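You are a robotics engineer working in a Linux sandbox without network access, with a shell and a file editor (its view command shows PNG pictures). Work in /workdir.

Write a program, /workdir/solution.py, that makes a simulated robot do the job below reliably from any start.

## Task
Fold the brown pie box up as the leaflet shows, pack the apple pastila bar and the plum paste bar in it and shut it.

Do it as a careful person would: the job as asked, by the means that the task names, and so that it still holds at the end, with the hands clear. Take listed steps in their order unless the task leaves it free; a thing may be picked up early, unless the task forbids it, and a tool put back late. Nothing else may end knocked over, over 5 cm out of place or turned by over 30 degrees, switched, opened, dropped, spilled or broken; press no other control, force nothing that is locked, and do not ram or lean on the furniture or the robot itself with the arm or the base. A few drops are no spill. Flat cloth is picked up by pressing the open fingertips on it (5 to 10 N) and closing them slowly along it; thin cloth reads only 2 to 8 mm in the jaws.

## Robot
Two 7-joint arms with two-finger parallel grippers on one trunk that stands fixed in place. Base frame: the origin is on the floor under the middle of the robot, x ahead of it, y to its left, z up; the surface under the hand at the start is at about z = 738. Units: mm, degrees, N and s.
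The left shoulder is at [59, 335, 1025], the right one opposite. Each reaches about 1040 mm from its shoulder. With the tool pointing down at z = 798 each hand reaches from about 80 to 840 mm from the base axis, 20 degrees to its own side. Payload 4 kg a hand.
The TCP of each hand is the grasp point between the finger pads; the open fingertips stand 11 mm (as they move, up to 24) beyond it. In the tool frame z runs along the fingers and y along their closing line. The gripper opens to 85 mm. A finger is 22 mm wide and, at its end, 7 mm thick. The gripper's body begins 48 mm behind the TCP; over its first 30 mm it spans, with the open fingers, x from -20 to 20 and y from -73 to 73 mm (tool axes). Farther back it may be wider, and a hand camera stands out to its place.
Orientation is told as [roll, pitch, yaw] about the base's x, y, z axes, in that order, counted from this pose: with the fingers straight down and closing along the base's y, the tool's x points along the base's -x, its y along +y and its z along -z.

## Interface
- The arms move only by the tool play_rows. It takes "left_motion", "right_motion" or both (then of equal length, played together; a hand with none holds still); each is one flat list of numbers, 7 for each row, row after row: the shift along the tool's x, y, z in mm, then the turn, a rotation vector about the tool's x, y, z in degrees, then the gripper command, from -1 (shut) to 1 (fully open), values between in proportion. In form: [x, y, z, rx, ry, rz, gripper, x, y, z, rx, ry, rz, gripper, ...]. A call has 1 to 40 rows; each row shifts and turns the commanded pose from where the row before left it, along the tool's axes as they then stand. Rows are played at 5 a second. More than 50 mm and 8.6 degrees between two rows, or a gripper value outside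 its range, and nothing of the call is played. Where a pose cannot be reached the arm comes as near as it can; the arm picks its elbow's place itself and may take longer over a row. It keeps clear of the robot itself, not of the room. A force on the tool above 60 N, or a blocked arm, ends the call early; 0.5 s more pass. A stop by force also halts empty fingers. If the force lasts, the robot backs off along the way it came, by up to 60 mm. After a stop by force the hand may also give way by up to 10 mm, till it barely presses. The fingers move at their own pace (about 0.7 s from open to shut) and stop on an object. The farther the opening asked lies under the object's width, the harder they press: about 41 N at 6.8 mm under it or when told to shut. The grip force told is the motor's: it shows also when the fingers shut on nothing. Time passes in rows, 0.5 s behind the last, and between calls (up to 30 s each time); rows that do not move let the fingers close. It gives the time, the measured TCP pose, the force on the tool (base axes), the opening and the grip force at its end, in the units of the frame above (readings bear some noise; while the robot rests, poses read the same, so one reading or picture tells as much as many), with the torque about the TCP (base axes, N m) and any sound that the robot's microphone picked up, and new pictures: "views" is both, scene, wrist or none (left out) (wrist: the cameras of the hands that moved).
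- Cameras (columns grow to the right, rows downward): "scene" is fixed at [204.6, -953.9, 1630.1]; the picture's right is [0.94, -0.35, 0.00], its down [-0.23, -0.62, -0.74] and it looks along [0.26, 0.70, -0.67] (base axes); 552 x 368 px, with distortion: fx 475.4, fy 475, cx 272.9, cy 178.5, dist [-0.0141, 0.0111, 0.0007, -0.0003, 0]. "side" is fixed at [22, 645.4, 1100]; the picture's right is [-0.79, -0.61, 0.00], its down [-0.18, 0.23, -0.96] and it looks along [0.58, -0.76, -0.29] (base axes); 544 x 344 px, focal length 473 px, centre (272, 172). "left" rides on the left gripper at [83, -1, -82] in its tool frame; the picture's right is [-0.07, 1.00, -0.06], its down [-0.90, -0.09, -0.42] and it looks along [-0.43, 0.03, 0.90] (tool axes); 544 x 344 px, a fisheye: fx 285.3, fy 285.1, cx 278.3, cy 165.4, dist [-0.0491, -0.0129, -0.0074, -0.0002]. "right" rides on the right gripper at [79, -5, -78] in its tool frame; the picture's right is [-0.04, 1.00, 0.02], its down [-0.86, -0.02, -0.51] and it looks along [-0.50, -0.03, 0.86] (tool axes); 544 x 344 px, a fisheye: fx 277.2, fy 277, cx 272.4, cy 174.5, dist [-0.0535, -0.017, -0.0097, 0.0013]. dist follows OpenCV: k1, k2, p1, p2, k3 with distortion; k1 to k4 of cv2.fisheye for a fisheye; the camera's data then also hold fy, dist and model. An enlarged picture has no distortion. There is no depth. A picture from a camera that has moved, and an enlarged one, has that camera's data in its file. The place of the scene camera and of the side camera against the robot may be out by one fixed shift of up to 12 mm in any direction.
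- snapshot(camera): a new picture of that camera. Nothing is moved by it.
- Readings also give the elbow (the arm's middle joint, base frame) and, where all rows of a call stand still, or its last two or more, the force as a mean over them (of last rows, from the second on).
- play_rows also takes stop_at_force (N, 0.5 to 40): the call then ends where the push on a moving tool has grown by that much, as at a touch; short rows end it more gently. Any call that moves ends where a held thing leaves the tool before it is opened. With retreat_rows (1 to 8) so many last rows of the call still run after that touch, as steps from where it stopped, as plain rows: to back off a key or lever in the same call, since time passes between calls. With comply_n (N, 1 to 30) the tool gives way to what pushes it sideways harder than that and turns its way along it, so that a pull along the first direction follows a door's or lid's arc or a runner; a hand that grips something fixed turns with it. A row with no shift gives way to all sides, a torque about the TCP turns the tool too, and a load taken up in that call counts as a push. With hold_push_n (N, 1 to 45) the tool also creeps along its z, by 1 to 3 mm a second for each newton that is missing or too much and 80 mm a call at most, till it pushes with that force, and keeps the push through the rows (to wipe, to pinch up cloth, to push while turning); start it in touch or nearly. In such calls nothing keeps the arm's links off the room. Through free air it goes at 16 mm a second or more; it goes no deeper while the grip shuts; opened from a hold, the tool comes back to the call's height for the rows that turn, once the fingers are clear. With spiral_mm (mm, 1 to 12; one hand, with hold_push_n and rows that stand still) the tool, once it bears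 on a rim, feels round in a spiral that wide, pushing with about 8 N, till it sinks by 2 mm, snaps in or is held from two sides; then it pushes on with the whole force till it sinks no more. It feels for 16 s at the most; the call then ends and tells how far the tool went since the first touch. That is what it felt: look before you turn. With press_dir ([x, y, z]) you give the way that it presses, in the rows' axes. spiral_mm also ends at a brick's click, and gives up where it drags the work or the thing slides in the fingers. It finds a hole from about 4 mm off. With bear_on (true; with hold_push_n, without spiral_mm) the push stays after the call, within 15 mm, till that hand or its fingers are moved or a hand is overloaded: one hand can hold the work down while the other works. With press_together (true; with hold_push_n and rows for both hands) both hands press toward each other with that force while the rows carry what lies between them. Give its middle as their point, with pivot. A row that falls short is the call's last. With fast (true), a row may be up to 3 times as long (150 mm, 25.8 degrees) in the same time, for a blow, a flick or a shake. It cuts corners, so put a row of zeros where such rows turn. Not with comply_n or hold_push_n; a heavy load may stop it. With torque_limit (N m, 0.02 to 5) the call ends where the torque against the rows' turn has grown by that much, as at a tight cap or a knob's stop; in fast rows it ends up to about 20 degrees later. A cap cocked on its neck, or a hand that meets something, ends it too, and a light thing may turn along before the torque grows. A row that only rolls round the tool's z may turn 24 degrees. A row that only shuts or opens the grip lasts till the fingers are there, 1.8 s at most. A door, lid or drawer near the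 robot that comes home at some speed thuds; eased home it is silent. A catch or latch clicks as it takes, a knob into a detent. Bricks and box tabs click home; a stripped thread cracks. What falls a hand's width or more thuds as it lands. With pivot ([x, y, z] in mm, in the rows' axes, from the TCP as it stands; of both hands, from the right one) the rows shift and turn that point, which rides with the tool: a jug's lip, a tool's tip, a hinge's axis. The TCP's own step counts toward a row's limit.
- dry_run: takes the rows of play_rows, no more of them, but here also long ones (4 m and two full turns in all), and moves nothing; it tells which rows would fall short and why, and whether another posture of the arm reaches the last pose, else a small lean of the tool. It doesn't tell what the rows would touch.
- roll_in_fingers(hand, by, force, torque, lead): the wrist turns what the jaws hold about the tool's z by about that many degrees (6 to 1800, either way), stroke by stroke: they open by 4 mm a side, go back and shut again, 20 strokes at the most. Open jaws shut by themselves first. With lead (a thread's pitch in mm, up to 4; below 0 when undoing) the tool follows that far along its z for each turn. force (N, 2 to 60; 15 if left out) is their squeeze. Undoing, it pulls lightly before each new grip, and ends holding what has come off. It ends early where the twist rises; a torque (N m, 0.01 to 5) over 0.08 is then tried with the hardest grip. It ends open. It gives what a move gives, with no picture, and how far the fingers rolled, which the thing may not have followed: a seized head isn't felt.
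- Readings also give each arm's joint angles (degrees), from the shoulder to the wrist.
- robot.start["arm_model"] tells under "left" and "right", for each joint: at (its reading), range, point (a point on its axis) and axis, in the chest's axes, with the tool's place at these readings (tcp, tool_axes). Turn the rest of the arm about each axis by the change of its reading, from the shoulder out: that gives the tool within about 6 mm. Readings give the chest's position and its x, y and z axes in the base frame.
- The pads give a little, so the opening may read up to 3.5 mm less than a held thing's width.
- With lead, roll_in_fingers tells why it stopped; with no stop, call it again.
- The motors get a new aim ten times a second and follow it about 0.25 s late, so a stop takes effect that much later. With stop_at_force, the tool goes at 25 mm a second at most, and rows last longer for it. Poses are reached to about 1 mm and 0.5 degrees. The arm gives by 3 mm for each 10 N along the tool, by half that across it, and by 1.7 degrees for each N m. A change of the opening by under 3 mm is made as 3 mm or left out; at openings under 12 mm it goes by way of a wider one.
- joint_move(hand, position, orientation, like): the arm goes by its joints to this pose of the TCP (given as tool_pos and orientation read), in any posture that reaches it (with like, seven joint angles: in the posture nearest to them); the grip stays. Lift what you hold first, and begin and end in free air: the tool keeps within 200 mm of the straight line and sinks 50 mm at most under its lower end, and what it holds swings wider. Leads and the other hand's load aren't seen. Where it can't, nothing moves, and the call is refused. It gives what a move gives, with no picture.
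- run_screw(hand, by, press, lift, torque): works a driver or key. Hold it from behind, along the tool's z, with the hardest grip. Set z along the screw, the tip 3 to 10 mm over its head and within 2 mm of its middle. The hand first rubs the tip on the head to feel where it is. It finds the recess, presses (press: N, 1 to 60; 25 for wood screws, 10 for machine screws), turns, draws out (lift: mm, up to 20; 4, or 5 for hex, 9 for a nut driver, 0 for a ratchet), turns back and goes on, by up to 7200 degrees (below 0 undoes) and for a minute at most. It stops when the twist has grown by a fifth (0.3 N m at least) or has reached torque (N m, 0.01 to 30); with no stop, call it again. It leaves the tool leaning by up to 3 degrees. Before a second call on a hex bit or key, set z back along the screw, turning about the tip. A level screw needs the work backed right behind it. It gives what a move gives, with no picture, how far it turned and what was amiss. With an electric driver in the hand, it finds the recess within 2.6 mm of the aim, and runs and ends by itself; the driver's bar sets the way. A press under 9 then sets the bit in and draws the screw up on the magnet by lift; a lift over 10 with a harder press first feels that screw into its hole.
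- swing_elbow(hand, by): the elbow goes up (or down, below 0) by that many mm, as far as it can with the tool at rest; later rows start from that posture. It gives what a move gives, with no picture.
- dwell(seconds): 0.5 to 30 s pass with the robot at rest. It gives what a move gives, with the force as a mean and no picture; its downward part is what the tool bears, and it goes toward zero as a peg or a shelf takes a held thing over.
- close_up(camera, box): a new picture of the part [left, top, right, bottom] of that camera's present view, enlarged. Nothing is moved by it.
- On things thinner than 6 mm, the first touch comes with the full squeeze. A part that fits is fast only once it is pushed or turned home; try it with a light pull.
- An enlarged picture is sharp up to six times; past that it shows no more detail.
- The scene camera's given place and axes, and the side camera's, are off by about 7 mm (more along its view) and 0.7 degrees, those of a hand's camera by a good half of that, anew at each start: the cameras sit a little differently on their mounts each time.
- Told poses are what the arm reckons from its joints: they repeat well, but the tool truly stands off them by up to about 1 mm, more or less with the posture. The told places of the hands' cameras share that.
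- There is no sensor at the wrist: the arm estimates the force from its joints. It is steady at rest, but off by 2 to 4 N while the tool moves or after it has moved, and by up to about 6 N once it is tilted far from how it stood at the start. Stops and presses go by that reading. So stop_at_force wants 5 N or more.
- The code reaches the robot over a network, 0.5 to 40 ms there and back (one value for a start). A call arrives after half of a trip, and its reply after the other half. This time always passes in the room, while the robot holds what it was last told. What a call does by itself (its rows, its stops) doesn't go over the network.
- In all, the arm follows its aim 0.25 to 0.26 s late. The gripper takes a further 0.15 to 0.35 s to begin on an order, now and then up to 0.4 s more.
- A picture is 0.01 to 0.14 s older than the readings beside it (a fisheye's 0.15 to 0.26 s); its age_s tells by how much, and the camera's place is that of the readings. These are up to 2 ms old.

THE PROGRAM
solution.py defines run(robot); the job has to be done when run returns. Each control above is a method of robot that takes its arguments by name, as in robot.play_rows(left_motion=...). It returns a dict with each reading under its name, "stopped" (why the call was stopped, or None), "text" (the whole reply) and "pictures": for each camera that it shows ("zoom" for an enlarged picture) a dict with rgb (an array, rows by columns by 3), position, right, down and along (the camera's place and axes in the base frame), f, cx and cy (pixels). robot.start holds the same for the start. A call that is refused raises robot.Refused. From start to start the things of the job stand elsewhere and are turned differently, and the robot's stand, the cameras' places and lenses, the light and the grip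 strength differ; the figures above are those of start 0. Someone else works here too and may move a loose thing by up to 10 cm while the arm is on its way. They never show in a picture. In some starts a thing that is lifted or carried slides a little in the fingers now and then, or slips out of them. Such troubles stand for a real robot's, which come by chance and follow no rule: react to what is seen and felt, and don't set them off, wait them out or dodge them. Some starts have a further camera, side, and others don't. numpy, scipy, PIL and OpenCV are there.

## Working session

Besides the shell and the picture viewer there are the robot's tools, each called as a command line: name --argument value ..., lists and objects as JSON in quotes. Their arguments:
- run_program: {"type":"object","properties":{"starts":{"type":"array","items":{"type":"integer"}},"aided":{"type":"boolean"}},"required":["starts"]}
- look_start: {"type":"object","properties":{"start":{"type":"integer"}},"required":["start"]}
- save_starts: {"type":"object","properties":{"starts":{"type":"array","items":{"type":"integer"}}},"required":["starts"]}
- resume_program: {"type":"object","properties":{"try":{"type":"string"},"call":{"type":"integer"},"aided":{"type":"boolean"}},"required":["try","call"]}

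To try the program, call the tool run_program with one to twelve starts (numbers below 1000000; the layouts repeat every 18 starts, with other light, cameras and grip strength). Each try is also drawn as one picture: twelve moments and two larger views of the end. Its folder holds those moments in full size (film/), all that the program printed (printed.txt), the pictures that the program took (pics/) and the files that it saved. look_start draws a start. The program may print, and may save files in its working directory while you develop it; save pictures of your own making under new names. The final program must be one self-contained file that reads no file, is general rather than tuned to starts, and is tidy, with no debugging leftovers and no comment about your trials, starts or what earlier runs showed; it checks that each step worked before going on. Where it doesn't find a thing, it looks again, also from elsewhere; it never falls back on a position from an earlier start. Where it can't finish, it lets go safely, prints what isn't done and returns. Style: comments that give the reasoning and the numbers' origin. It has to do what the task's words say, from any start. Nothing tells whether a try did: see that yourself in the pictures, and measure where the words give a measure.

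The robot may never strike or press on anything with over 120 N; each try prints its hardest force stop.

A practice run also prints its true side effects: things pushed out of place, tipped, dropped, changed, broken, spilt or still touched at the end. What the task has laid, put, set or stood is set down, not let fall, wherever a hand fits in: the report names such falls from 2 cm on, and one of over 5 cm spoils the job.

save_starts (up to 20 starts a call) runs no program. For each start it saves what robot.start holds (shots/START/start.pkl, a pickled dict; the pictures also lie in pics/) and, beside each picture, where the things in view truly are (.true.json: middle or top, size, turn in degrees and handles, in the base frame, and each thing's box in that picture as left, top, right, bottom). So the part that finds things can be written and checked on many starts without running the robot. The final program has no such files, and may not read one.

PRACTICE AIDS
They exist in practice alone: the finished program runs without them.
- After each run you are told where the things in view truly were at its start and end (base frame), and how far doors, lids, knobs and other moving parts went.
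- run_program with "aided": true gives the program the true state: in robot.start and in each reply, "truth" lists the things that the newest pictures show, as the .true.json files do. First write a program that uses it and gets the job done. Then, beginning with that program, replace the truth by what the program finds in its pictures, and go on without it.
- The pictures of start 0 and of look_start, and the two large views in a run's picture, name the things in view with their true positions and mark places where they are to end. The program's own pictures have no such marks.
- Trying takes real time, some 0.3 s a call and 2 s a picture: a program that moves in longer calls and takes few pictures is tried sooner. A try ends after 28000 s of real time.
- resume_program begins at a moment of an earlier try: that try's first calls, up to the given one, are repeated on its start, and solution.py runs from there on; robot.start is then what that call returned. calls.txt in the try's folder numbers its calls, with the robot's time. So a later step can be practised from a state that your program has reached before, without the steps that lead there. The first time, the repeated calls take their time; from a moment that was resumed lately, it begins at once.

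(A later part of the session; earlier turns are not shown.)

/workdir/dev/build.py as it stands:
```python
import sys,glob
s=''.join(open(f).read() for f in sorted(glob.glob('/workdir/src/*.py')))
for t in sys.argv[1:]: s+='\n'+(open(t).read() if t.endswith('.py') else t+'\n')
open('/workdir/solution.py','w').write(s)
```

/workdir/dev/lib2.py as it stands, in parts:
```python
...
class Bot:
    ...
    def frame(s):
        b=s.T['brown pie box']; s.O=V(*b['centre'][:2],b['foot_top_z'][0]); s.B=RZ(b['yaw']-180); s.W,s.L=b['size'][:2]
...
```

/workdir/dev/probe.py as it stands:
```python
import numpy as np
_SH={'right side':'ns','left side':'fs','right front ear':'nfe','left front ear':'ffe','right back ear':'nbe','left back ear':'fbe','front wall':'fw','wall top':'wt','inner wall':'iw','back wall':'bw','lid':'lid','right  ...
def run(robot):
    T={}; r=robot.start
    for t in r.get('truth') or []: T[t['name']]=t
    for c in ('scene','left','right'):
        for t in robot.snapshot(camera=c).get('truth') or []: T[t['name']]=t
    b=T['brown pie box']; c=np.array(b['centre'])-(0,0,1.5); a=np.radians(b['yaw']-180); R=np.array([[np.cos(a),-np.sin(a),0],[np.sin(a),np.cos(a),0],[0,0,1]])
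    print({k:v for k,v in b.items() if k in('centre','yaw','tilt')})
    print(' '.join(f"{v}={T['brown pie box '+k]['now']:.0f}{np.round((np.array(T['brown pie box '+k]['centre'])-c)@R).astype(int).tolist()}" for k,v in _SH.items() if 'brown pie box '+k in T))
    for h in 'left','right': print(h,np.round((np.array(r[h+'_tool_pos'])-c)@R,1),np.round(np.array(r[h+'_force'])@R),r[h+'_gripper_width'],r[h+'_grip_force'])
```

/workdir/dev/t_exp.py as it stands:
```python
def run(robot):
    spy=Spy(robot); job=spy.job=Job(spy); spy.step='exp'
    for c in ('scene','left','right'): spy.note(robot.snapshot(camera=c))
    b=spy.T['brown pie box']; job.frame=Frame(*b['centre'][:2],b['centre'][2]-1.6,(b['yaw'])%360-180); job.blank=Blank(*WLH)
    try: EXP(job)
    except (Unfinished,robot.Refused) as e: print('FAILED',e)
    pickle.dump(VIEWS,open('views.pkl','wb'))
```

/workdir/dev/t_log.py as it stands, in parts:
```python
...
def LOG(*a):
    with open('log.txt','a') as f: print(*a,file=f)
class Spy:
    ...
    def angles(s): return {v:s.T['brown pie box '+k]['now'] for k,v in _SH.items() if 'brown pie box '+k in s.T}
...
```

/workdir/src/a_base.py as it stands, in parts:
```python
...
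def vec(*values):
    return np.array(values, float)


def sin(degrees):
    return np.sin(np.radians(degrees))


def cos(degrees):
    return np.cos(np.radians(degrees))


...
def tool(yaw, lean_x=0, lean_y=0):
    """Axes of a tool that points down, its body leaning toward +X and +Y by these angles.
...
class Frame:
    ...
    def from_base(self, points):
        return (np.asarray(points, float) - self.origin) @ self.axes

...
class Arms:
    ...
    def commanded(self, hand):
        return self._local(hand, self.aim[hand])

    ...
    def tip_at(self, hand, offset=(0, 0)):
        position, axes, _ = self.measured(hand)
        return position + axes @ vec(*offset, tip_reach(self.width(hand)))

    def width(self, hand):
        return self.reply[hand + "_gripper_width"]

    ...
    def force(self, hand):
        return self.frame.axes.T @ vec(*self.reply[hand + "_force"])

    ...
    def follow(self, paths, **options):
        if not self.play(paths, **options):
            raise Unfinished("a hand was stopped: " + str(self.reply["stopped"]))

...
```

run_program --starts '[109,111,117,45,46,38]' --aided true

```text
start 109: the program ran to its end; ended at 311 s after 90 calls; force stops 0; side effects: pie box is still touched; picture: runs/090_start109/film.png
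truly, at the start (base frame, mm): brown pie box middle [605.0, -243.0, 743.0], turned 147.0 degrees; apple pastila bar middle [727.0, 136.0, 762.0], turned -122.0 degrees; brown pie box inside top [604.0, -245.0, 744.0], turned 147.0 degrees; plum paste bar middle [769.0, 92.0, 762.0], turned -124.0 degrees; brown pie box right back ear middle [467.0, -280.0, 743.0], turned to 0.0 degrees (shut 90.0, open 0.0); brown pie box right side middle [526.0, -191.0, 743.0], turned to -0.0 degrees (shut 90.0, open 0.0); brown pie box back wall middle [547.0, -333.0, 743.0], turned to -0.0 degrees (shut 90.0, open 0.0); brown pie box right lid wing middle [418.0, -374.0, 743.0], turned to 0.0 degrees (shut 90.0, open 0.0); brown pie box lid middle [491.0, -418.0, 743.0], turned to 0.0 degrees (shut 90.0, open 0.0); brown pie box right front ear middle [584.0, -103.0, 743.0], turned to -0.0 degrees (shut 90.0, open 0.0); brown pie box left back ear middle [627.0, -385.0, 743.0], turned to 0.0 degrees (shut 90.0, open 0.0); brown pie box left side middle [685.0, -296.0, 743.0], turned to -0.0 degrees (shut 90.0, open 0.0); brown pie box front wall middle [664.0, -154.0, 743.0], turned to -0.0 degrees (shut 90.0, open 0.0); brown pie box left lid wing middle [560.0, -467.0, 743.0], turned to 0.0 degrees (shut 90.0, open 0.0); brown pie box wall top middle [680.0, -131.0, 743.0], turned to -0.0 degrees (shut 90.0, open 0.0); brown pie box lid flap middle [437.0, -499.0, 743.0], turned to 0.0 degrees (shut 90.0, open 0.0)
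truly, at the end (base frame, mm): brown pie box middle [576.0, -237.0, 743.0], turned 166.0 degrees; apple pastila bar middle [727.0, 136.0, 762.0], turned -122.0 degrees; brown pie box inside top [576.0, -239.0, 744.0], turned 166.0 degrees; plum paste bar middle [769.0, 92.0, 762.0], turned -124.0 degrees; brown pie box front wall middle [603.0, -134.0, 743.0], turned to 0.1 degrees (shut 90.0, open 0.0); brown pie box wall top middle [609.0, -106.0, 743.0], turned to 0.1 degrees (shut 90.0, open 0.0); brown pie box right side middle [507.0, -220.0, 768.0], turned to 87.5 degrees (shut 90.0, open 0.0); brown pie box right front ear middle [514.0, -119.0, 767.0], turned to -39.3 degrees (shut 90.0, open 0.0); brown pie box left front ear middle [690.0, -157.0, 758.0], turned to 0.0 degrees (shut 90.0, open 0.0); brown pie box inner wall middle [616.0, -80.0, 743.0], turned to -0.0 degrees (shut 90.0, open 0.0); brown pie box left side middle [664.0, -259.0, 758.0], turned to 36.7 degrees (shut 90.0, open 0.0); brown pie box back wall middle [550.0, -341.0, 743.0], turned to 0.0 degrees (shut 90.0, open 0.0); brown pie box right back ear middle [466.0, -313.0, 767.0], turned to -39.2 degrees (shut 90.0, open 0.0); brown pie box left back ear middle [638.0, -363.0, 758.0], turned to 0.0 degrees (shut 90.0, open 0.0); brown pie box lid middle [526.0, -440.0, 743.0], turned to -0.0 degrees (shut 90.0, open 0.0); brown pie box right lid wing middle [443.0, -422.0, 743.0], turned to 0.0 degrees (shut 90.0, open 0.0)
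truly, parts that move: brown pie box right back ear turns from 90 (shut) to 0 (open) degrees: 0 at the start, -78.9 to 0 on the way, -39.2 at the end; brown pie box right side turns from 90 (shut) to 0 (open) degrees: -0 at the start, -0 to 161.3 on the way, 87.5 at the end; brown pie box back wall turns from 90 (shut) to 0 (open) degrees: -0 at the start, -0 to -0 on the way, 0 at the end; brown pie box right lid wing turns from 90 (shut) to 0 (open) degrees: 0 at the start, 0 to 0 on the way, 0 at the end; brown pie box lid turns from 90 (shut) to 0 (open) degrees: 0 at the start, 0 to 0 on the way, -0 at the end; brown pie box right front ear turns from 90 (shut) to 0 (open) degrees: -0 at the start, -78.9 to -0 on the way, -39.3 at the end; brown pie box left back ear turns from 90 (shut) to 0 (open) degrees: 0 at the start, 0 to 0 on the way, 0 at the end; brown pie box left side turns from 90 (shut) to 0 (open) degrees: -0 at the start, -0 to 74.3 on the way, 36.7 at the end
WLH[142 165 50]; @[578 -237 -13]; FAILED fold_sides call 90: a side wall can't be lifted

start 111: the program ran to its end; ended at 289 s after 84 calls; force stops 0; side effects: pie box is still touched; picture: runs/090_start111/film.png
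truly, at the start (base frame, mm): brown pie box middle [613.0, -145.0, 749.0], turned 173.0 degrees; apple pastila bar middle [686.0, 161.0, 768.0], turned 30.0 degrees; brown pie box inside top [612.0, -146.0, 751.0], turned 173.0 degrees; plum paste bar middle [645.0, 226.0, 768.0], turned 55.0 degrees; brown pie box right side middle [510.0, -132.0, 749.0], turned to -0.0 degrees (shut 90.0, open 0.0); brown pie box right back ear middle [498.0, -232.0, 749.0], turned to 0.0 degrees (shut 90.0, open 0.0); brown pie box back wall middle [600.0, -245.0, 749.0], turned to -0.0 degrees (shut 90.0, open 0.0); brown pie box right front ear middle [522.0, -32.0, 749.0], turned to -0.0 degrees (shut 90.0, open 0.0); brown pie box right lid wing middle [496.0, -332.0, 749.0], turned to 0.0 degrees (shut 90.0, open 0.0); brown pie box front wall middle [625.0, -45.0, 749.0], turned to -0.0 degrees (shut 90.0, open 0.0); brown pie box lid middle [589.0, -340.0, 749.0], turned to 0.0 degrees (shut 90.0, open 0.0); brown pie box wall top middle [628.0, -15.0, 749.0], turned to -0.0 degrees (shut 90.0, open 0.0); brown pie box left side middle [716.0, -157.0, 749.0], turned to -0.0 degrees (shut 90.0, open 0.0); brown pie box left back ear middle [703.0, -257.0, 749.0], turned to 0.0 degrees (shut 90.0, open 0.0); brown pie box inner wall middle [632.0, 14.0, 749.0], turned to -0.0 degrees (shut 90.0, open 0.0); brown pie box left lid wing middle [681.0, -354.0, 749.0], turned to 0.0 degrees (shut 90.0, open 0.0)
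truly, at the end (base frame, mm): brown pie box middle [557.0, -187.0, 749.0], turned 170.0 degrees; apple pastila bar middle [686.0, 161.0, 768.0], turned 30.0 degrees; brown pie box inside top [557.0, -189.0, 751.0], turned 170.0 degrees; plum paste bar middle [645.0, 226.0, 768.0], turned 55.0 degrees; brown pie box front wall middle [576.0, -88.0, 749.0], turned to 0.0 degrees (shut 90.0, open 0.0); brown pie box wall top middle [581.0, -59.0, 749.0], turned to 0.1 degrees (shut 90.0, open 0.0); brown pie box right side middle [480.0, -173.0, 776.0], turned to 87.6 degrees (shut 90.0, open 0.0); brown pie box right front ear middle [478.0, -77.0, 775.0], turned to -39.5 degrees (shut 90.0, open 0.0); brown pie box inner wall middle [586.0, -30.0, 749.0], turned to -0.0 degrees (shut 90.0, open 0.0); brown pie box left front ear middle [672.0, -105.0, 765.0], turned to 0.0 degrees (shut 90.0, open 0.0); brown pie box left side middle [654.0, -205.0, 765.0], turned to 37.6 degrees (shut 90.0, open 0.0); brown pie box back wall middle [539.0, -286.0, 749.0], turned to 0.0 degrees (shut 90.0, open 0.0); brown pie box right back ear middle [445.0, -262.0, 775.0], turned to -39.6 degrees (shut 90.0, open 0.0); brown pie box left back ear middle [636.0, -303.0, 765.0], turned to 0.0 degrees (shut 90.0, open 0.0); brown pie box lid middle [522.0, -380.0, 749.0], turned to -0.0 degrees (shut 90.0, open 0.0); brown pie box right lid wing middle [430.0, -367.0, 749.0], turned to 0.0 degrees (shut 90.0, open 0.0)
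truly, parts that move: brown pie box right side turns from 90 (shut) to 0 (open) degrees: -0 at the start, -0 to 161.6 on the way, 87.6 at the end; brown pie box right back ear turns from 90 (shut) to 0 (open) degrees: 0 at the start, -78.9 to 0 on the way, -39.6 at the end; brown pie box back wall turns from 90 (shut) to 0 (open) degrees: -0 at the start, -0 to -0 on the way, 0 at the end; brown pie box right front ear turns from 90 (shut) to 0 (open) degrees: -0 at the start, -78.9 to -0 on the way, -39.5 at the end; brown pie box right lid wing turns from 90 (shut) to 0 (open) degrees: 0 at the start, 0 to 0 on the way, 0 at the end; brown pie box front wall turns from 90 (shut) to 0 (open) degrees: -0 at the start, -0 to 0.1 on the way, 0 at the end; brown pie box lid turns from 90 (shut) to 0 (open) degrees: 0 at the start, 0 to 0 on the way, -0 at the end; brown pie box wall top turns from 90 (shut) to 0 (open) degrees: -0 at the start, -0 to 0.1 on the way, 0.1 at the end
WLH[155 149 53]; @[558 -188 -10]; FAILED fold_sides call 84: a side wall can't be lifted

start 117: the program ran to its end; ended at 307 s after 90 calls; force stops 0; side effects: pie box is still touched; picture: runs/090_start117/film.png
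truly, at the start (base frame, mm): brown pie box middle [623.0, -236.0, 747.0], turned 172.0 degrees; apple pastila bar middle [591.0, 150.0, 764.0], turned 125.0 degrees; brown pie box inside top [623.0, -237.0, 748.0], turned 172.0 degrees; plum paste bar middle [558.0, 79.0, 764.0], turned -57.0 degrees; sweets board middle [577.0, 118.0, 751.0], turned 48.0 degrees; brown pie box right side middle [519.0, -221.0, 747.0], turned to -0.0 degrees (shut 90.0, open 0.0); brown pie box right back ear middle [505.0, -315.0, 747.0], turned to 0.0 degrees (shut 90.0, open 0.0); brown pie box back wall middle [610.0, -331.0, 747.0], turned to -0.0 degrees (shut 90.0, open 0.0); brown pie box right front ear middle [533.0, -122.0, 747.0], turned to -0.0 degrees (shut 90.0, open 0.0); brown pie box right lid wing middle [502.0, -410.0, 747.0], turned to 0.0 degrees (shut 90.0, open 0.0); brown pie box front wall middle [637.0, -140.0, 747.0], turned to -0.0 degrees (shut 90.0, open 0.0); brown pie box lid middle [597.0, -421.0, 747.0], turned to 0.0 degrees (shut 90.0, open 0.0); brown pie box wall top middle [641.0, -113.0, 747.0], turned to -0.0 degrees (shut 90.0, open 0.0); brown pie box left side middle [728.0, -251.0, 747.0], turned to -0.0 degrees (shut 90.0, open 0.0); brown pie box left back ear middle [715.0, -345.0, 747.0], turned to 0.0 degrees (shut 90.0, open 0.0); brown pie box inner wall middle [645.0, -87.0, 747.0], turned to 0.0 degrees (shut 90.0, open 0.0)
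truly, at the end (base frame, mm): brown pie box middle [545.0, -219.0, 747.0], turned 169.0 degrees; apple pastila bar middle [591.0, 150.0, 764.0], turned 125.0 degrees; brown pie box inside top [545.0, -221.0, 748.0], turned 169.0 degrees; plum paste bar middle [558.0, 79.0, 764.0], turned -57.0 degrees; brown pie box front wall middle [563.0, -125.0, 747.0], turned to 0.1 degrees (shut 90.0, open 0.0); brown pie box wall top middle [568.0, -98.0, 747.0], turned to 0.1 degrees (shut 90.0, open 0.0); brown pie box right side middle [463.0, -204.0, 771.0], turned to 86.9 degrees (shut 90.0, open 0.0); brown pie box inner wall middle [573.0, -71.0, 747.0], turned to -0.0 degrees (shut 90.0, open 0.0); brown pie box right front ear middle [461.0, -109.0, 770.0], turned to -38.8 degrees (shut 90.0, open 0.0); brown pie box left front ear middle [662.0, -140.0, 762.0], turned to 0.0 degrees (shut 90.0, open 0.0); brown pie box left side middle [644.0, -238.0, 762.0], turned to 38.9 degrees (shut 90.0, open 0.0); brown pie box back wall middle [527.0, -314.0, 747.0], turned to 0.2 degrees (shut 90.0, open 0.0); brown pie box right back ear middle [430.0, -289.0, 770.0], turned to -38.8 degrees (shut 90.0, open 0.0); brown pie box left back ear middle [626.0, -332.0, 762.0], turned to 0.0 degrees (shut 90.0, open 0.0); brown pie box lid middle [510.0, -403.0, 747.0], turned to -0.3 degrees (shut 90.0, open 0.0); brown pie box right lid wing middle [416.0, -388.0, 747.0], turned to 0.0 degrees (shut 90.0, open 0.0)
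truly, parts that move: brown pie box right side turns from 90 (shut) to 0 (open) degrees: -0 at the start, -0 to 161.3 on the way, 86.9 at the end; brown pie box right back ear turns from 90 (shut) to 0 (open) degrees: 0 at the start, -78.9 to 0 on the way, -38.8 at the end; brown pie box back wall turns from 90 (shut) to 0 (open) degrees: -0 at the start, -0 to 0.2 on the way, 0.2 at the end; brown pie box right front ear turns from 90 (shut) to 0 (open) degrees: -0 at the start, -78.9 to -0 on the way, -38.8 at the end; brown pie box right lid wing turns from 90 (shut) to 0 (open) degrees: 0 at the start, 0 to 0 on the way, 0 at the end; brown pie box front wall turns from 90 (shut) to 0 (open) degrees: -0 at the start, -0 to 0.1 on the way, 0.1 at the end; brown pie box lid turns from 90 (shut) to 0 (open) degrees: 0 at the start, -0.3 to 0 on the way, -0.3 at the end; brown pie box wall top turns from 90 (shut) to 0 (open) degrees: -0 at the start, -0 to 0.1 on the way, 0.1 at the end
WLH[162 143 48]; @[543 -220 -11]; FAILED fold_sides call 90: a side wall can't be lifted

start 45: the program ran to its end; ended at 310 s after 90 calls; force stops 0; side effects: pie box is still touched; picture: runs/090_start45/film.png
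truly, at the start (base frame, mm): brown pie box middle [623.0, -236.0, 747.0], turned 172.0 degrees; apple pastila bar middle [591.0, 150.0, 764.0], turned 125.0 degrees; brown pie box inside top [623.0, -237.0, 748.0], turned 172.0 degrees; plum paste bar middle [558.0, 79.0, 764.0], turned -57.0 degrees; sweets board middle [577.0, 118.0, 751.0], turned 48.0 degrees; brown pie box right side middle [519.0, -221.0, 747.0], turned to -0.0 degrees (shut 90.0, open 0.0); brown pie box right front ear middle [533.0, -122.0, 747.0], turned to -0.0 degrees (shut 90.0, open 0.0); brown pie box right back ear middle [505.0, -315.0, 747.0], turned to 0.0 degrees (shut 90.0, open 0.0); brown pie box inner wall middle [645.0, -87.0, 747.0], turned to 0.0 degrees (shut 90.0, open 0.0); brown pie box wall top middle [641.0, -113.0, 747.0], turned to -0.0 degrees (shut 90.0, open 0.0); brown pie box front wall middle [637.0, -140.0, 747.0], turned to -0.0 degrees (shut 90.0, open 0.0); brown pie box back wall middle [610.0, -331.0, 747.0], turned to -0.0 degrees (shut 90.0, open 0.0); brown pie box right lid wing middle [502.0, -410.0, 747.0], turned to 0.0 degrees (shut 90.0, open 0.0); brown pie box lid middle [597.0, -421.0, 747.0], turned to 0.0 degrees (shut 90.0, open 0.0)
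truly, at the end (base frame, mm): brown pie box middle [550.0, -218.0, 747.0], turned 170.0 degrees; apple pastila bar middle [591.0, 150.0, 764.0], turned 125.0 degrees; brown pie box inside top [550.0, -219.0, 748.0], turned 170.0 degrees; plum paste bar middle [558.0, 79.0, 764.0], turned -57.0 degrees; brown pie box front wall middle [567.0, -123.0, 747.0], turned to 0.0 degrees (shut 90.0, open 0.0); brown pie box wall top middle [572.0, -96.0, 747.0], turned to 0.0 degrees (shut 90.0, open 0.0); brown pie box right side middle [469.0, -204.0, 771.0], turned to 87.7 degrees (shut 90.0, open 0.0); brown pie box inner wall middle [576.0, -70.0, 747.0], turned to -0.0 degrees (shut 90.0, open 0.0); brown pie box right front ear middle [466.0, -109.0, 770.0], turned to -39.5 degrees (shut 90.0, open 0.0); brown pie box left front ear middle [667.0, -137.0, 761.0], turned to 0.0 degrees (shut 90.0, open 0.0); brown pie box left side middle [650.0, -235.0, 761.0], turned to 37.9 degrees (shut 90.0, open 0.0); brown pie box back wall middle [534.0, -312.0, 747.0], turned to 0.0 degrees (shut 90.0, open 0.0); brown pie box right back ear middle [437.0, -289.0, 770.0], turned to -39.5 degrees (shut 90.0, open 0.0); brown pie box left back ear middle [633.0, -329.0, 761.0], turned to 0.0 degrees (shut 90.0, open 0.0); brown pie box lid middle [518.0, -402.0, 747.0], turned to -0.0 degrees (shut 90.0, open 0.0); brown pie box right lid wing middle [424.0, -388.0, 747.0], turned to 0.0 degrees (shut 90.0, open 0.0)
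truly, parts that move: brown pie box right side turns from 90 (shut) to 0 (open) degrees: -0 at the start, -0 to 161.5 on the way, 87.7 at the end; brown pie box right front ear turns from 90 (shut) to 0 (open) degrees: -0 at the start, -78.9 to -0 on the way, -39.5 at the end; brown pie box right back ear turns from 90 (shut) to 0 (open) degrees: 0 at the start, -78.9 to 0 on the way, -39.5 at the end; brown pie box inner wall turns from 90 (shut) to 0 (open) degrees: 0 at the start, 0 to 0 on the way, -0 at the end; brown pie box wall top turns from 90 (shut) to 0 (open) degrees: -0 at the start, -0 to 0.1 on the way, 0 at the end; brown pie box front wall turns from 90 (shut) to 0 (open) degrees: -0 at the start, -0 to -0 on the way, 0 at the end; brown pie box back wall turns from 90 (shut) to 0 (open) degrees: -0 at the start, -0 to -0 on the way, 0 at the end; brown pie box right lid wing turns from 90 (shut) to 0 (open) degrees: 0 at the start, 0 to 0 on the way, 0 at the end
WLH[163 144 48]; @[550 -217 -11]; FAILED fold_sides call 90: a side wall can't be lifted

start 46: the program ran to its end; ended at 311 s after 90 calls; force stops 0; side effects: pie box is still touched; picture: runs/090_start46/film.png
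truly, at the start (base frame, mm): brown pie box middle [566.0, -242.0, 739.0], turned -169.0 degrees; apple pastila bar middle [437.0, 100.0, 756.0], turned 84.0 degrees; brown pie box inside top [566.0, -244.0, 740.0], turned -169.0 degrees; plum paste bar middle [523.0, 112.0, 756.0], turned 97.0 degrees; brown pie box right side middle [457.0, -264.0, 739.0], turned to -0.0 degrees (shut 90.0, open 0.0); brown pie box right back ear middle [477.0, -365.0, 739.0], turned to 0.0 degrees (shut 90.0, open 0.0); brown pie box right front ear middle [437.0, -161.0, 739.0], turned to -0.0 degrees (shut 90.0, open 0.0); brown pie box back wall middle [586.0, -346.0, 739.0], turned to -0.0 degrees (shut 90.0, open 0.0); brown pie box front wall middle [545.0, -139.0, 739.0], turned to -0.0 degrees (shut 90.0, open 0.0); sweets board middle [486.0, 105.0, 743.0], turned 173.0 degrees; brown pie box wall top middle [539.0, -107.0, 739.0], turned to -0.0 degrees (shut 90.0, open 0.0); brown pie box inner wall middle [533.0, -76.0, 739.0], turned to 0.0 degrees (shut 90.0, open 0.0); brown pie box left side middle [675.0, -221.0, 739.0], turned to -0.0 degrees (shut 90.0, open 0.0); brown pie box right lid wing middle [508.0, -467.0, 739.0], turned to 0.0 degrees (shut 90.0, open 0.0); brown pie box lid middle [605.0, -445.0, 739.0], turned to 0.0 degrees (shut 90.0, open 0.0); brown pie box left back ear middle [694.0, -322.0, 739.0], turned to 0.0 degrees (shut 90.0, open 0.0)
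truly, at the end (base frame, mm): brown pie box middle [558.0, -212.0, 739.0], turned 171.0 degrees; apple pastila bar middle [437.0, 100.0, 756.0], turned 84.0 degrees; brown pie box inside top [558.0, -213.0, 740.0], turned 171.0 degrees; plum paste bar middle [523.0, 112.0, 756.0], turned 97.0 degrees; brown pie box front wall middle [574.0, -107.0, 739.0], turned to 0.0 degrees (shut 90.0, open 0.0); brown pie box wall top middle [579.0, -76.0, 739.0], turned to 0.0 degrees (shut 90.0, open 0.0); brown pie box right side middle [476.0, -199.0, 768.0], turned to 88.2 degrees (shut 90.0, open 0.0); brown pie box right front ear middle [471.0, -99.0, 767.0], turned to -40.0 degrees (shut 90.0, open 0.0); brown pie box inner wall middle [584.0, -45.0, 739.0], turned to -0.0 degrees (shut 90.0, open 0.0); brown pie box left front ear middle [678.0, -125.0, 756.0], turned to 0.0 degrees (shut 90.0, open 0.0); brown pie box left side middle [662.0, -228.0, 756.0], turned to 36.9 degrees (shut 90.0, open 0.0); brown pie box back wall middle [541.0, -316.0, 739.0], turned to 0.0 degrees (shut 90.0, open 0.0); brown pie box right back ear middle [442.0, -291.0, 767.0], turned to -40.0 degrees (shut 90.0, open 0.0); brown pie box left back ear middle [646.0, -330.0, 756.0], turned to 0.0 degrees (shut 90.0, open 0.0); brown pie box lid middle [526.0, -415.0, 739.0], turned to -0.0 degrees (shut 90.0, open 0.0); brown pie box right lid wing middle [427.0, -403.0, 739.0], turned to 0.0 degrees (shut 90.0, open 0.0)
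truly, parts that move: brown pie box right side turns from 90 (shut) to 0 (open) degrees: -0 at the start, -0 to 161.7 on the way, 88.2 at the end; brown pie box right back ear turns from 90 (shut) to 0 (open) degrees: 0 at the start, -78.9 to 0 on the way, -40 at the end; brown pie box right front ear turns from 90 (shut) to 0 (open) degrees: -0 at the start, -78.9 to -0 on the way, -40 at the end; brown pie box back wall turns from 90 (shut) to 0 (open) degrees: -0 at the start, -0 to -0 on the way, 0 at the end; brown pie box front wall turns from 90 (shut) to 0 (open) degrees: -0 at the start, -0 to -0 on the way, 0 at the end; brown pie box wall top turns from 90 (shut) to 0 (open) degrees: -0 at the start, -0 to 0.1 on the way, 0 at the end; brown pie box inner wall turns from 90 (shut) to 0 (open) degrees: 0 at the start, 0 to 0 on the way, -0 at the end; brown pie box left side turns from 90 (shut) to 0 (open) degrees: -0 at the start, -0 to 72.4 on the way, 36.9 at the end
WLH[164 154 58]; @[557 -210 -9]; FAILED fold_sides call 90: a side wall can't be lifted

start 38: the program ran to its end; ended at 309 s after 90 calls; force stops 0; side effects: pie box is still touched; picture: runs/090_start38/film.png
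truly, at the start (base frame, mm): brown pie box middle [652.0, -208.0, 747.0], turned 160.0 degrees; apple pastila bar middle [515.0, 112.0, 765.0], turned -18.0 degrees; brown pie box inside top [652.0, -209.0, 748.0], turned 160.0 degrees; plum paste bar middle [530.0, 178.0, 765.0], turned -5.0 degrees; sweets board middle [515.0, 156.0, 751.0], turned -107.0 degrees; brown pie box right back ear middle [520.0, -262.0, 747.0], turned to 0.0 degrees (shut 90.0, open 0.0); brown pie box right side middle [553.0, -171.0, 747.0], turned to -0.0 degrees (shut 90.0, open 0.0); brown pie box right lid wing middle [496.0, -360.0, 747.0], turned to 0.0 degrees (shut 90.0, open 0.0); brown pie box back wall middle [618.0, -301.0, 747.0], turned to -0.0 degrees (shut 90.0, open 0.0); brown pie box right front ear middle [586.0, -80.0, 747.0], turned to -0.0 degrees (shut 90.0, open 0.0); brown pie box lid middle [586.0, -390.0, 747.0], turned to -0.0 degrees (shut 90.0, open 0.0); brown pie box front wall middle [686.0, -114.0, 747.0], turned to -0.0 degrees (shut 90.0, open 0.0); brown pie box inner wall middle [708.0, -55.0, 747.0], turned to -0.0 degrees (shut 90.0, open 0.0); brown pie box wall top middle [697.0, -84.0, 747.0], turned to -0.0 degrees (shut 90.0, open 0.0); brown pie box left back ear middle [719.0, -335.0, 747.0], turned to 0.0 degrees (shut 90.0, open 0.0); brown pie box left side middle [752.0, -244.0, 747.0], turned to -0.0 degrees (shut 90.0, open 0.0)
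truly, at the end (base frame, mm): brown pie box middle [568.0, -215.0, 747.0], turned 170.0 degrees; apple pastila bar middle [515.0, 112.0, 765.0], turned -18.0 degrees; brown pie box inside top [567.0, -216.0, 748.0], turned 170.0 degrees; plum paste bar middle [530.0, 178.0, 765.0], turned -5.0 degrees; brown pie box front wall middle [585.0, -117.0, 747.0], turned to 0.0 degrees (shut 90.0, open 0.0); brown pie box wall top middle [591.0, -86.0, 747.0], turned to 0.0 degrees (shut 90.0, open 0.0); brown pie box right side middle [490.0, -201.0, 775.0], turned to 88.2 degrees (shut 90.0, open 0.0); brown pie box right front ear middle [488.0, -108.0, 774.0], turned to -39.9 degrees (shut 90.0, open 0.0); brown pie box left front ear middle [684.0, -137.0, 764.0], turned to 0.0 degrees (shut 90.0, open 0.0); brown pie box left side middle [666.0, -233.0, 764.0], turned to 37.1 degrees (shut 90.0, open 0.0); brown pie box inner wall middle [597.0, -55.0, 747.0], turned to -0.0 degrees (shut 90.0, open 0.0); brown pie box back wall middle [550.0, -313.0, 747.0], turned to 0.0 degrees (shut 90.0, open 0.0); brown pie box right back ear middle [456.0, -286.0, 774.0], turned to -39.9 degrees (shut 90.0, open 0.0); brown pie box left back ear middle [649.0, -328.0, 764.0], turned to 0.0 degrees (shut 90.0, open 0.0); brown pie box lid middle [533.0, -405.0, 747.0], turned to -0.0 degrees (shut 90.0, open 0.0); brown pie box right lid wing middle [439.0, -392.0, 747.0], turned to 0.0 degrees (shut 90.0, open 0.0)
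truly, parts that move: brown pie box right back ear turns from 90 (shut) to 0 (open) degrees: 0 at the start, -78.9 to 0 on the way, -39.9 at the end; brown pie box right side turns from 90 (shut) to 0 (open) degrees: -0 at the start, -0 to 161.8 on the way, 88.2 at the end; brown pie box right lid wing turns from 90 (shut) to 0 (open) degrees: 0 at the start, 0 to 0 on the way, 0 at the end; brown pie box back wall turns from 90 (shut) to 0 (open) degrees: -0 at the start, -0 to -0 on the way, 0 at the end; brown pie box right front ear turns from 90 (shut) to 0 (open) degrees: -0 at the start, -78.9 to -0 on the way, -39.9 at the end; brown pie box lid turns from 90 (shut) to 0 (open) degrees: -0 at the start, -0 to -0 on the way, -0 at the end; brown pie box front wall turns from 90 (shut) to 0 (open) degrees: -0 at the start, -0 to -0 on the way, 0 at the end; brown pie box inner wall turns from 90 (shut) to 0 (open) degrees: -0 at the start, -0 to -0 on the way, -0 at the end
WLH[154 141 57]; @[567 -214 -11]; FAILED fold_sides call 90: a side wall can't be lifted
```

```bash
cd /workdir && for d in runs/090*; do echo $d; grep "lift_edge+23\|fold_side+1[789]" $d/log.txt | grep -v "e\[-\?[01] -\?[01] -\?[01]\].*|$" | head -6 | cut -c1-120; done
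```

```text
runs/090_start109
37 lift_edge+23 | r p[-112 -24 26] e[-8 -1 -2] F[-15 -1 3] g0.0/18 | ns=32 brown[5 -0 3 1 0]
41 fold_side+17 | r p[-142 -22 22] e[-0 1 0] F[-2 1 0] g0.0/18 | brown[-0 -0 3 -0 0]
42 fold_side+18 | r p[-102 -23 39] e[-4 -0 3] F[-9 0 8] g0.0/18 | ns=67
50 lift_edge+23 | r p[103 -22 27] e[-0 0 -0] F[-1 3 -1] g0.0/16 | brown[-3 0 3 -2 0]
54 fold_side+17 | r p[141 -21 22] e[-1 1 0] F[-2 2 -0] g0.0/18 | brown[-0 -1 3 -0 0]
61 lift_edge+23 | r p[111 -25 31] e[7 -3 3] F[8 0 2] g0.0/18 | fs=38 brown[-3 -1 3 -1 0]
runs/090_start111
31 lift_edge+23 | r p[-121 -32 30] e[-9 -2 -0] F[-15 -1 3] g0.0/20 | ns=34 brown[2 1 2 1 0]
35 fold_side+17 | r p[-153 -30 22] e[-1 0 -0] F[-1 -0 1] g0.0/18 | brown[0 1 2 -0 0]
36 fold_side+18 | r p[-109 -31 41] e[-3 -1 2] F[-6 -2 6] g0.0/18 | ns=68
44 lift_edge+23 | r p[119 -32 35] e[7 -2 4] F[11 -1 0] g0.0/20 | fs=40 brown[-3 -1 2 -2 0]
48 fold_side+17 | r p[150 -29 21] e[-1 1 -1] F[-0 0 1] g0.0/20 | brown[0 1 2 -0 0]
49 fold_side+18 | r p[107 -31 39] e[1 -1 1] F[4 0 -1] g0.0/20 | fs=73
runs/090_start117
37 lift_edge+23 | r p[-120 -36 27] e[-8 -2 -0] F[-12 -2 4] g0.0/22 | ns=34 brown[4 1 3 1 0]
41 fold_side+17 | r p[-150 -32 22] e[-0 1 0] F[2 1 2] g0.0/20 | brown[-0 1 3 -1 0]
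42 fold_side+18 | r p[-112 -34 38] e[-4 -1 3] F[-9 -2 11] g0.0/20 | ns=67
50 lift_edge+23 | r p[118 -36 33] e[6 -3 5] F[11 1 4] g0.0/22 | fs=42 brown[-3 0 3 -1 0]
54 fold_side+17 | r p[150 -34 22] e[-0 -1 -0] F[-0 1 2] g0.0/19 | brown[0 1 3 -0 0]
55 fold_side+18 | r p[109 -34 35] e[2 0 0] F[4 -0 1] g0.0/19 | fs=74
runs/090_start38
37 lift_edge+23 | r p[-125 -37 32] e[-9 -2 -1] F[-14 -5 6] g0.0/34 | ns=34 brown[2 0 2 1 0]
41 fold_side+17 | r p[-156 -34 23] e[-1 1 1] F[-1 -1 -1] g0.0/36 | brown[-0 1 2 -1 0]
42 fold_side+18 | r p[-110 -35 44] e[-3 -0 1] F[-6 -2 5] g0.0/35 | ns=70
50 lift_edge+23 | r p[122 -36 37] e[7 -2 5] F[9 -3 3] g0.0/37 | fs=41 brown[-2 0 2 -1 0]
54 fold_side+17 | r p[155 -35 21] e[-0 -1 -1] F[-0 -3 -0] g0.0/37 | brown[-0 1 2 -0 0]
55 fold_side+18 | r p[108 -35 42] e[1 -0 -0] F[3 -1 -2] g0.0/36 | fs=72
runs/090_start45
37 lift_edge+23 | r p[-122 -36 26] e[-9 -2 -2] F[-14 -2 2] g0.0/29 | ns=32 brown[3 -0 2 2 0]
41 fold_side+17 | r p[-151 -33 21] e[-0 0 -1] F[-0 1 -0] g0.0/30 | brown[-1 -1 2 0 0]
42 fold_side+18 | r p[-112 -33 39] e[-4 0 4] F[-9 -1 7] g0.0/30 | ns=67
50 lift_edge+23 | r p[119 -35 31] e[6 -2 4] F[11 -0 1] g0.0/28 | fs=40 brown[-4 -1 2 -1 0]
54 fold_side+17 | r p[150 -33 21] e[-1 0 -1] F[-1 2 -1] g0.0/20 | brown[-1 -1 2 -0 0]
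55 fold_side+18 | r p[109 -33 35] e[1 -0 -0] F[5 1 -3] g0.0/20 | fs=73
runs/090_start46
37 lift_edge+23 | r p[-130 -30 32] e[-9 -2 -0] F[-13 -4 4] g0.0/13 | ns=34 brown[4 -1 2 1 0]
41 fold_side+17 | r p[-161 -28 22] e[-0 0 0] F[1 -0 1] g0.0/17 | brown[0 -1 2 -0 0]
42 fold_side+18 | r p[-116 -29 45] e[-3 -1 2] F[-6 -2 5] g0.0/17 | ns=68
50 lift_edge+23 | r p[127 -30 36] e[6 -2 4] F[11 -1 3] g0.0/18 | fs=39 brown[-4 -0 2 -1 0]
54 fold_side+17 | r p[160 -29 22] e[-1 -1 -0] F[1 -1 1] g0.0/17 | brown[0 -0 2 -0 0]
55 fold_side+18 | r p[114 -28 43] e[1 0 -0] F[3 1 -2] g0.0/18 | fs=72
```

```bash
cd /workdir && grep "lift_edge+1[789]\|lift_edge+23" runs/090_start109/log.txt | head -9 | cut -c1-120; for d in runs/090_start{111,117,38,45,46}; do grep "lift_edge+1[789]" $d/log.txt | sed -n 3,4p | cut -c1-120; done
```

```text
35 lift_edge+17 | r p[-137 -22 0] e[0 0 2] F[-3 0 8] g0.0/18 |
36 lift_edge+19 | r p[-125 -21 0] e[-4 1 2] F[-10 1 7] g0.0/17 |
37 lift_edge+23 | r p[-112 -24 26] e[-8 -1 -2] F[-15 -1 3] g0.0/18 | ns=32 brown[5 -0 3 1 0]
48 lift_edge+17 | r p[137 -23 0] e[0 -0 2] F[-1 0 3] g0.0/16 |
49 lift_edge+19 | r p[125 -23 0] e[5 -0 2] F[8 1 -0] g0.0/16 |
50 lift_edge+23 | r p[103 -22 27] e[-0 0 -0] F[-1 3 -1] g0.0/16 | brown[-3 0 3 -2 0]
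59 lift_edge+17 | r p[137 -22 0] e[0 0 2] F[-2 2 3] g0.0/17 |
60 lift_edge+19 | r p[126 -23 0] e[5 -1 2] F[5 1 2] g0.0/18 |
61 lift_edge+23 | r p[111 -25 31] e[7 -3 3] F[8 0 2] g0.0/18 | fs=38 brown[-3 -1 3 -1 0]
42 lift_edge+17 | r p[147 -29 1] e[1 1 3] F[-1 -1 2] g0.0/20 |
43 lift_edge+19 | r p[136 -30 1] e[6 0 2] F[9 1 0] g0.0/19 |
48 lift_edge+17 | r p[145 -33 0] e[0 0 2] F[2 1 5] g0.0/22 |
49 lift_edge+19 | r p[133 -35 1] e[5 -2 3] F[11 1 1] g0.0/22 |
48 lift_edge+17 | r p[151 -34 0] e[1 0 2] F[-2 -1 3] g0.0/36 |
49 lift_edge+19 | r p[139 -35 0] e[5 -0 2] F[9 -1 0] g0.0/36 |
48 lift_edge+17 | r p[147 -32 0] e[1 1 2] F[-1 1 3] g0.0/27 |
49 lift_edge+19 | r p[134 -33 0] e[4 -0 2] F[9 1 -0] g0.0/28 |
48 lift_edge+17 | r p[156 -28 0] e[1 -0 2] F[2 -0 3] g0.0/17 |
49 lift_edge+19 | r p[144 -28 -0] e[5 -0 2] F[11 -0 0] g0.0/18 |
```

```bash
cd /workdir && cat > tmp/e1.py <<'E'
WLH=142,165,50
def EXP(self):
    side=1; hand='right'; length=self.blank.height; axes=tool(90); nm='fs'
    crease = vec(side * self.blank.side, self.blank.front - 105, 0); outward=vec(side,0,0)
    back = (0, -7 * np.sign(outward @ axes[:, 1]))
    def reached():
        point = self.tip_at(hand, back) - crease; a=self.robot.angles()[nm]; b=self.robot.T['brown pie box']
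        LOG('     ',round(point @ outward,2), round(point[1],1),round(point[2],2),self.force(hand).round(1),a,'d',round(49*sin(a)-point[2]-0.6,2),self.frame.from_base(b['centre']).round(1),round(b['yaw']-180-self.frame.yaw,1),self.force('left').round(),self.width(hand)); return point @ outward, point[2]
    radius=reached()[0]; p,ax,_=self.commanded(hand)
    rows=[(p+(8-np.interp(a,(3,18),(8,16)) + radius * (cos(a) - 1),0,2+radius*sin(a)),ax,0) for a in range(37)]
    for i,j in (0,9),(9,13),(13,17),(17,21),(21,37):
        self.follow({hand:rows[i:j]}); reached()
E
python3 dev/build.py dev/t_log.py dev/t_exp.py tmp/e1.py
```

```text
(no output)
```

resume_program --try "090_start109" --call 49 --aided true

```text
start 109: the program ran to its end; ended at 186 s after 8 calls; force stops 0; side effects: pie box is still touched; pie box left side is still touched; picture: runs/091_start109/film.png
truly, at the start (base frame, mm): brown pie box middle [605.0, -243.0, 743.0], turned 147.0 degrees; apple pastila bar middle [727.0, 136.0, 762.0], turned -122.0 degrees; brown pie box inside top [604.0, -245.0, 744.0], turned 147.0 degrees; plum paste bar middle [769.0, 92.0, 762.0], turned -124.0 degrees; brown pie box right back ear middle [467.0, -280.0, 743.0], turned to 0.0 degrees (shut 90.0, open 0.0); brown pie box right side middle [526.0, -191.0, 743.0], turned to -0.0 degrees (shut 90.0, open 0.0); brown pie box back wall middle [547.0, -333.0, 743.0], turned to -0.0 degrees (shut 90.0, open 0.0); brown pie box right lid wing middle [418.0, -374.0, 743.0], turned to 0.0 degrees (shut 90.0, open 0.0); brown pie box lid middle [491.0, -418.0, 743.0], turned to 0.0 degrees (shut 90.0, open 0.0); brown pie box right front ear middle [584.0, -103.0, 743.0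], turned to -0.0 degrees (shut 90.0, open 0.0); brown pie box left back ear middle [627.0, -385.0, 743.0], turned to 0.0 degrees (shut 90.0, open 0.0); brown pie box left side middle [685.0, -296.0, 743.0], turned to -0.0 degrees (shut 90.0, open 0.0); brown pie box front wall middle [664.0, -154.0, 743.0], turned to -0.0 degrees (shut 90.0, open 0.0); brown pie box left lid wing middle [560.0, -467.0, 743.0], turned to 0.0 degrees (shut 90.0, open 0.0); brown pie box wall top middle [680.0, -131.0, 743.0], turned to -0.0 degrees (shut 90.0, open 0.0); brown pie box lid flap middle [437.0, -499.0, 743.0], turned to 0.0 degrees (shut 90.0, open 0.0)
truly, at the end (base frame, mm): brown pie box middle [579.0, -237.0, 743.0], turned 167.0 degrees; apple pastila bar middle [727.0, 136.0, 762.0], turned -122.0 degrees; brown pie box inside top [579.0, -239.0, 744.0], turned 167.0 degrees; plum paste bar middle [769.0, 92.0, 762.0], turned -124.0 degrees; brown pie box left side middle [667.0, -257.0, 758.0], turned to 38.4 degrees (shut 90.0, open 0.0); brown pie box front wall middle [602.0, -133.0, 743.0], turned to 0.0 degrees (shut 90.0, open 0.0); brown pie box wall top middle [609.0, -106.0, 743.0], turned to 0.1 degrees (shut 90.0, open 0.0); brown pie box right side middle [509.0, -222.0, 768.0], turned to 87.6 degrees (shut 90.0, open 0.0); brown pie box left back ear middle [643.0, -361.0, 758.0], turned to 0.0 degrees (shut 90.0, open 0.0); brown pie box right front ear middle [514.0, -121.0, 767.0], turned to -39.3 degrees (shut 90.0, open 0.0); brown pie box left front ear middle [690.0, -154.0, 758.0], turned to 0.0 degrees (shut 90.0, open 0.0); brown pie box inner wall middle [615.0, -79.0, 743.0], turned to -0.0 degrees (shut 90.0, open 0.0); brown pie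 box back wall middle [556.0, -342.0, 743.0], turned to 0.0 degrees (shut 90.0, open 0.0); brown pie box right back ear middle [470.0, -316.0, 767.0], turned to -39.2 degrees (shut 90.0, open 0.0); brown pie box left lid wing middle [615.0, -463.0, 743.0], turned to 0.0 degrees (shut 90.0, open 0.0); brown pie box lid middle [533.0, -441.0, 743.0], turned to -0.0 degrees (shut 90.0, open 0.0)
truly, parts that move: brown pie box right back ear turns from 90 (shut) to 0 (open) degrees: 0 at the start, -78.9 to 0 on the way, -39.2 at the end; brown pie box right side turns from 90 (shut) to 0 (open) degrees: -0 at the start, -0 to 161.3 on the way, 87.6 at the end; brown pie box back wall turns from 90 (shut) to 0 (open) degrees: -0 at the start, -0 to -0 on the way, 0 at the end; brown pie box right lid wing turns from 90 (shut) to 0 (open) degrees: 0 at the start, 0 to 0 on the way, 0 at the end; brown pie box lid turns from 90 (shut) to 0 (open) degrees: 0 at the start, 0 to 0 on the way, -0 at the end; brown pie box right front ear turns from 90 (shut) to 0 (open) degrees: -0 at the start, -78.9 to -0 on the way, -39.3 at the end; brown pie box left back ear turns from 90 (shut) to 0 (open) degrees: 0 at the start, 0 to 0 on the way, 0 at the end; brown pie box left side turns from 90 (shut) to 0 (open) degrees: -0 at the start, -0 to 38.4 on the way, 38.4 at the end
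```

```bash
cd /workdir && grep '^      ' runs/091_*/log.txt
```

```text
      46.95 -0.6 -0.93 [ 7.8  0.5 -0.3] 0.0 d 0.33 [0.  0.  1.6] 0.0 [ 0. -2. 35.] 0.0
      45.12 -1.5 6.26 [ 9.2  1.3 -1.3] 8.2 d 0.13 [-1.  -0.2  1.6] -1.0 [-1. -2. 35.] 0.0
      42.9 -2.5 9.45 [ 8.8 -0.6 -1.3] 11.9 d 0.06 [-2.  -0.4  1.6] -1.0 [-2. -1. 36.] 0.0
      41.04 -3.0 13.32 [10.  -0.8 -1.2] 16.3 d -0.17 [-2.9 -0.6  1.6] -2.0 [-3. -1. 36.] 0.0
      39.34 -3.1 17.22 [11.2 -1.8 -1.5] 21.1 d -0.18 [-3.1  0.4  1.6] -2.0 [-3. -1. 36.] 0.0
      31.78 -2.9 29.85 [ 8.3 -1.1  0.5] 38.4 d -0.01 [-3.1  0.4  1.6] -2.0 [-3. -1. 36.] 0.0
```

```bash
cd /workdir && cp dev/probe.py solution.py
```

```text
(no output)
```

resume_program --try "090_start109" --call 50 --aided true

```text
start 109: the program ran to its end; ended at 184 s after 3 calls; force stops 0; side effects: pie box is still touched; picture: runs/092_start109/film.png
truly, at the start (base frame, mm): brown pie box middle [605.0, -243.0, 743.0], turned 147.0 degrees; apple pastila bar middle [727.0, 136.0, 762.0], turned -122.0 degrees; brown pie box inside top [604.0, -245.0, 744.0], turned 147.0 degrees; plum paste bar middle [769.0, 92.0, 762.0], turned -124.0 degrees; brown pie box right back ear middle [467.0, -280.0, 743.0], turned to 0.0 degrees (shut 90.0, open 0.0); brown pie box right side middle [526.0, -191.0, 743.0], turned to -0.0 degrees (shut 90.0, open 0.0); brown pie box back wall middle [547.0, -333.0, 743.0], turned to -0.0 degrees (shut 90.0, open 0.0); brown pie box right lid wing middle [418.0, -374.0, 743.0], turned to 0.0 degrees (shut 90.0, open 0.0); brown pie box lid middle [491.0, -418.0, 743.0], turned to 0.0 degrees (shut 90.0, open 0.0); brown pie box right front ear middle [584.0,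 -103.0, 743.0], turned to -0.0 degrees (shut 90.0, open 0.0); brown pie box left back ear middle [627.0, -385.0, 743.0], turned to 0.0 degrees (shut 90.0, open 0.0); brown pie box left side middle [685.0, -296.0, 743.0], turned to -0.0 degrees (shut 90.0, open 0.0); brown pie box front wall middle [664.0, -154.0, 743.0], turned to -0.0 degrees (shut 90.0, open 0.0); brown pie box left lid wing middle [560.0, -467.0, 743.0], turned to 0.0 degrees (shut 90.0, open 0.0); brown pie box wall top middle [680.0, -131.0, 743.0], turned to -0.0 degrees (shut 90.0, open 0.0); brown pie box lid flap middle [437.0, -499.0, 743.0], turned to 0.0 degrees (shut 90.0, open 0.0)
truly, at the end (base frame, mm): brown pie box middle [579.0, -237.0, 743.0], turned 167.0 degrees; apple pastila bar middle [727.0, 136.0, 762.0], turned -122.0 degrees; brown pie box inside top [579.0, -239.0, 744.0], turned 167.0 degrees; plum paste bar middle [769.0, 92.0, 762.0], turned -124.0 degrees; brown pie box front wall middle [602.0, -133.0, 743.0], turned to 0.1 degrees (shut 90.0, open 0.0); brown pie box left side middle [672.0, -258.0, 743.0], turned to 0.0 degrees (shut 90.0, open 0.0); brown pie box wall top middle [609.0, -106.0, 743.0], turned to 0.1 degrees (shut 90.0, open 0.0); brown pie box right side middle [509.0, -222.0, 768.0], turned to 87.6 degrees (shut 90.0, open 0.0); brown pie box right front ear middle [514.0, -121.0, 767.0], turned to -39.3 degrees (shut 90.0, open 0.0); brown pie box left back ear middle [649.0, -362.0, 743.0], turned to 0.0 degrees (shut 90.0, open 0.0); brown pie box inner wall middle [615.0, -79.0, 743.0], turned to -0.0 degrees (shut 90.0, open 0.0); brown pie box left front ear middle [695.0, -155.0, 743.0], turned to 0.0 degrees (shut 90.0, open 0.0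); brown pie box back wall middle [556.0, -342.0, 743.0], turned to 0.0 degrees (shut 90.0, open 0.0); brown pie box right back ear middle [470.0, -316.0, 767.0], turned to -39.2 degrees (shut 90.0, open 0.0); brown pie box left lid wing middle [616.0, -463.0, 743.0], turned to 0.0 degrees (shut 90.0, open 0.0); brown pie box lid middle [534.0, -441.0, 743.0], turned to -0.0 degrees (shut 90.0, open 0.0)
truly, parts that move: brown pie box right back ear turns from 90 (shut) to 0 (open) degrees: 0 at the start, -39.2 to 0 on the way, -39.2 at the end; brown pie box right side turns from 90 (shut) to 0 (open) degrees: -0 at the start, -0 to 87.6 on the way, 87.6 at the end; brown pie box back wall turns from 90 (shut) to 0 (open) degrees: -0 at the start, -0 to -0 on the way, 0 at the end; brown pie box right lid wing turns from 90 (shut) to 0 (open) degrees: 0 at the start, 0 to 0 on the way, 0 at the end; brown pie box lid turns from 90 (shut) to 0 (open) degrees: 0 at the start, 0 to 0 on the way, -0 at the end; brown pie box right front ear turns from 90 (shut) to 0 (open) degrees: -0 at the start, -39.3 to -0 on the way, -39.3 at the end; brown pie box left back ear turns from 90 (shut) to 0 (open) degrees: 0 at the start, 0 to 0 on the way, 0 at the end; brown pie box left side turns from 90 (shut) to 0 (open) degrees: -0 at the start, -0 to -0 on the way, 0 at the end
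{'centre': [579.0, -237.0, 743.0], 'yaw': 167.0, 'tilt': 0}
ns=88[-72, -1, 26] fs=0[95, 0, 2] nfe=-39[-89, 98, 26] ffe=0[95, 106, 2] nbe=-39[-88, -101, 26] fbe=0[96, -106, 2] fw=0[-1, 107, 2] wt=0[0, 134, 2] iw=-0[0, 162, 2] bw=0[1, -107, 2] lid=-0[2, -209, 2] fwg=0[87, -212, 2]
left [ 0.1 61.6 23.5] [-2. -1. 36.] 0.0 17.2
right [106.8 -19.2  50.6] [-1.  2. -1.] 0.0 16.5
```

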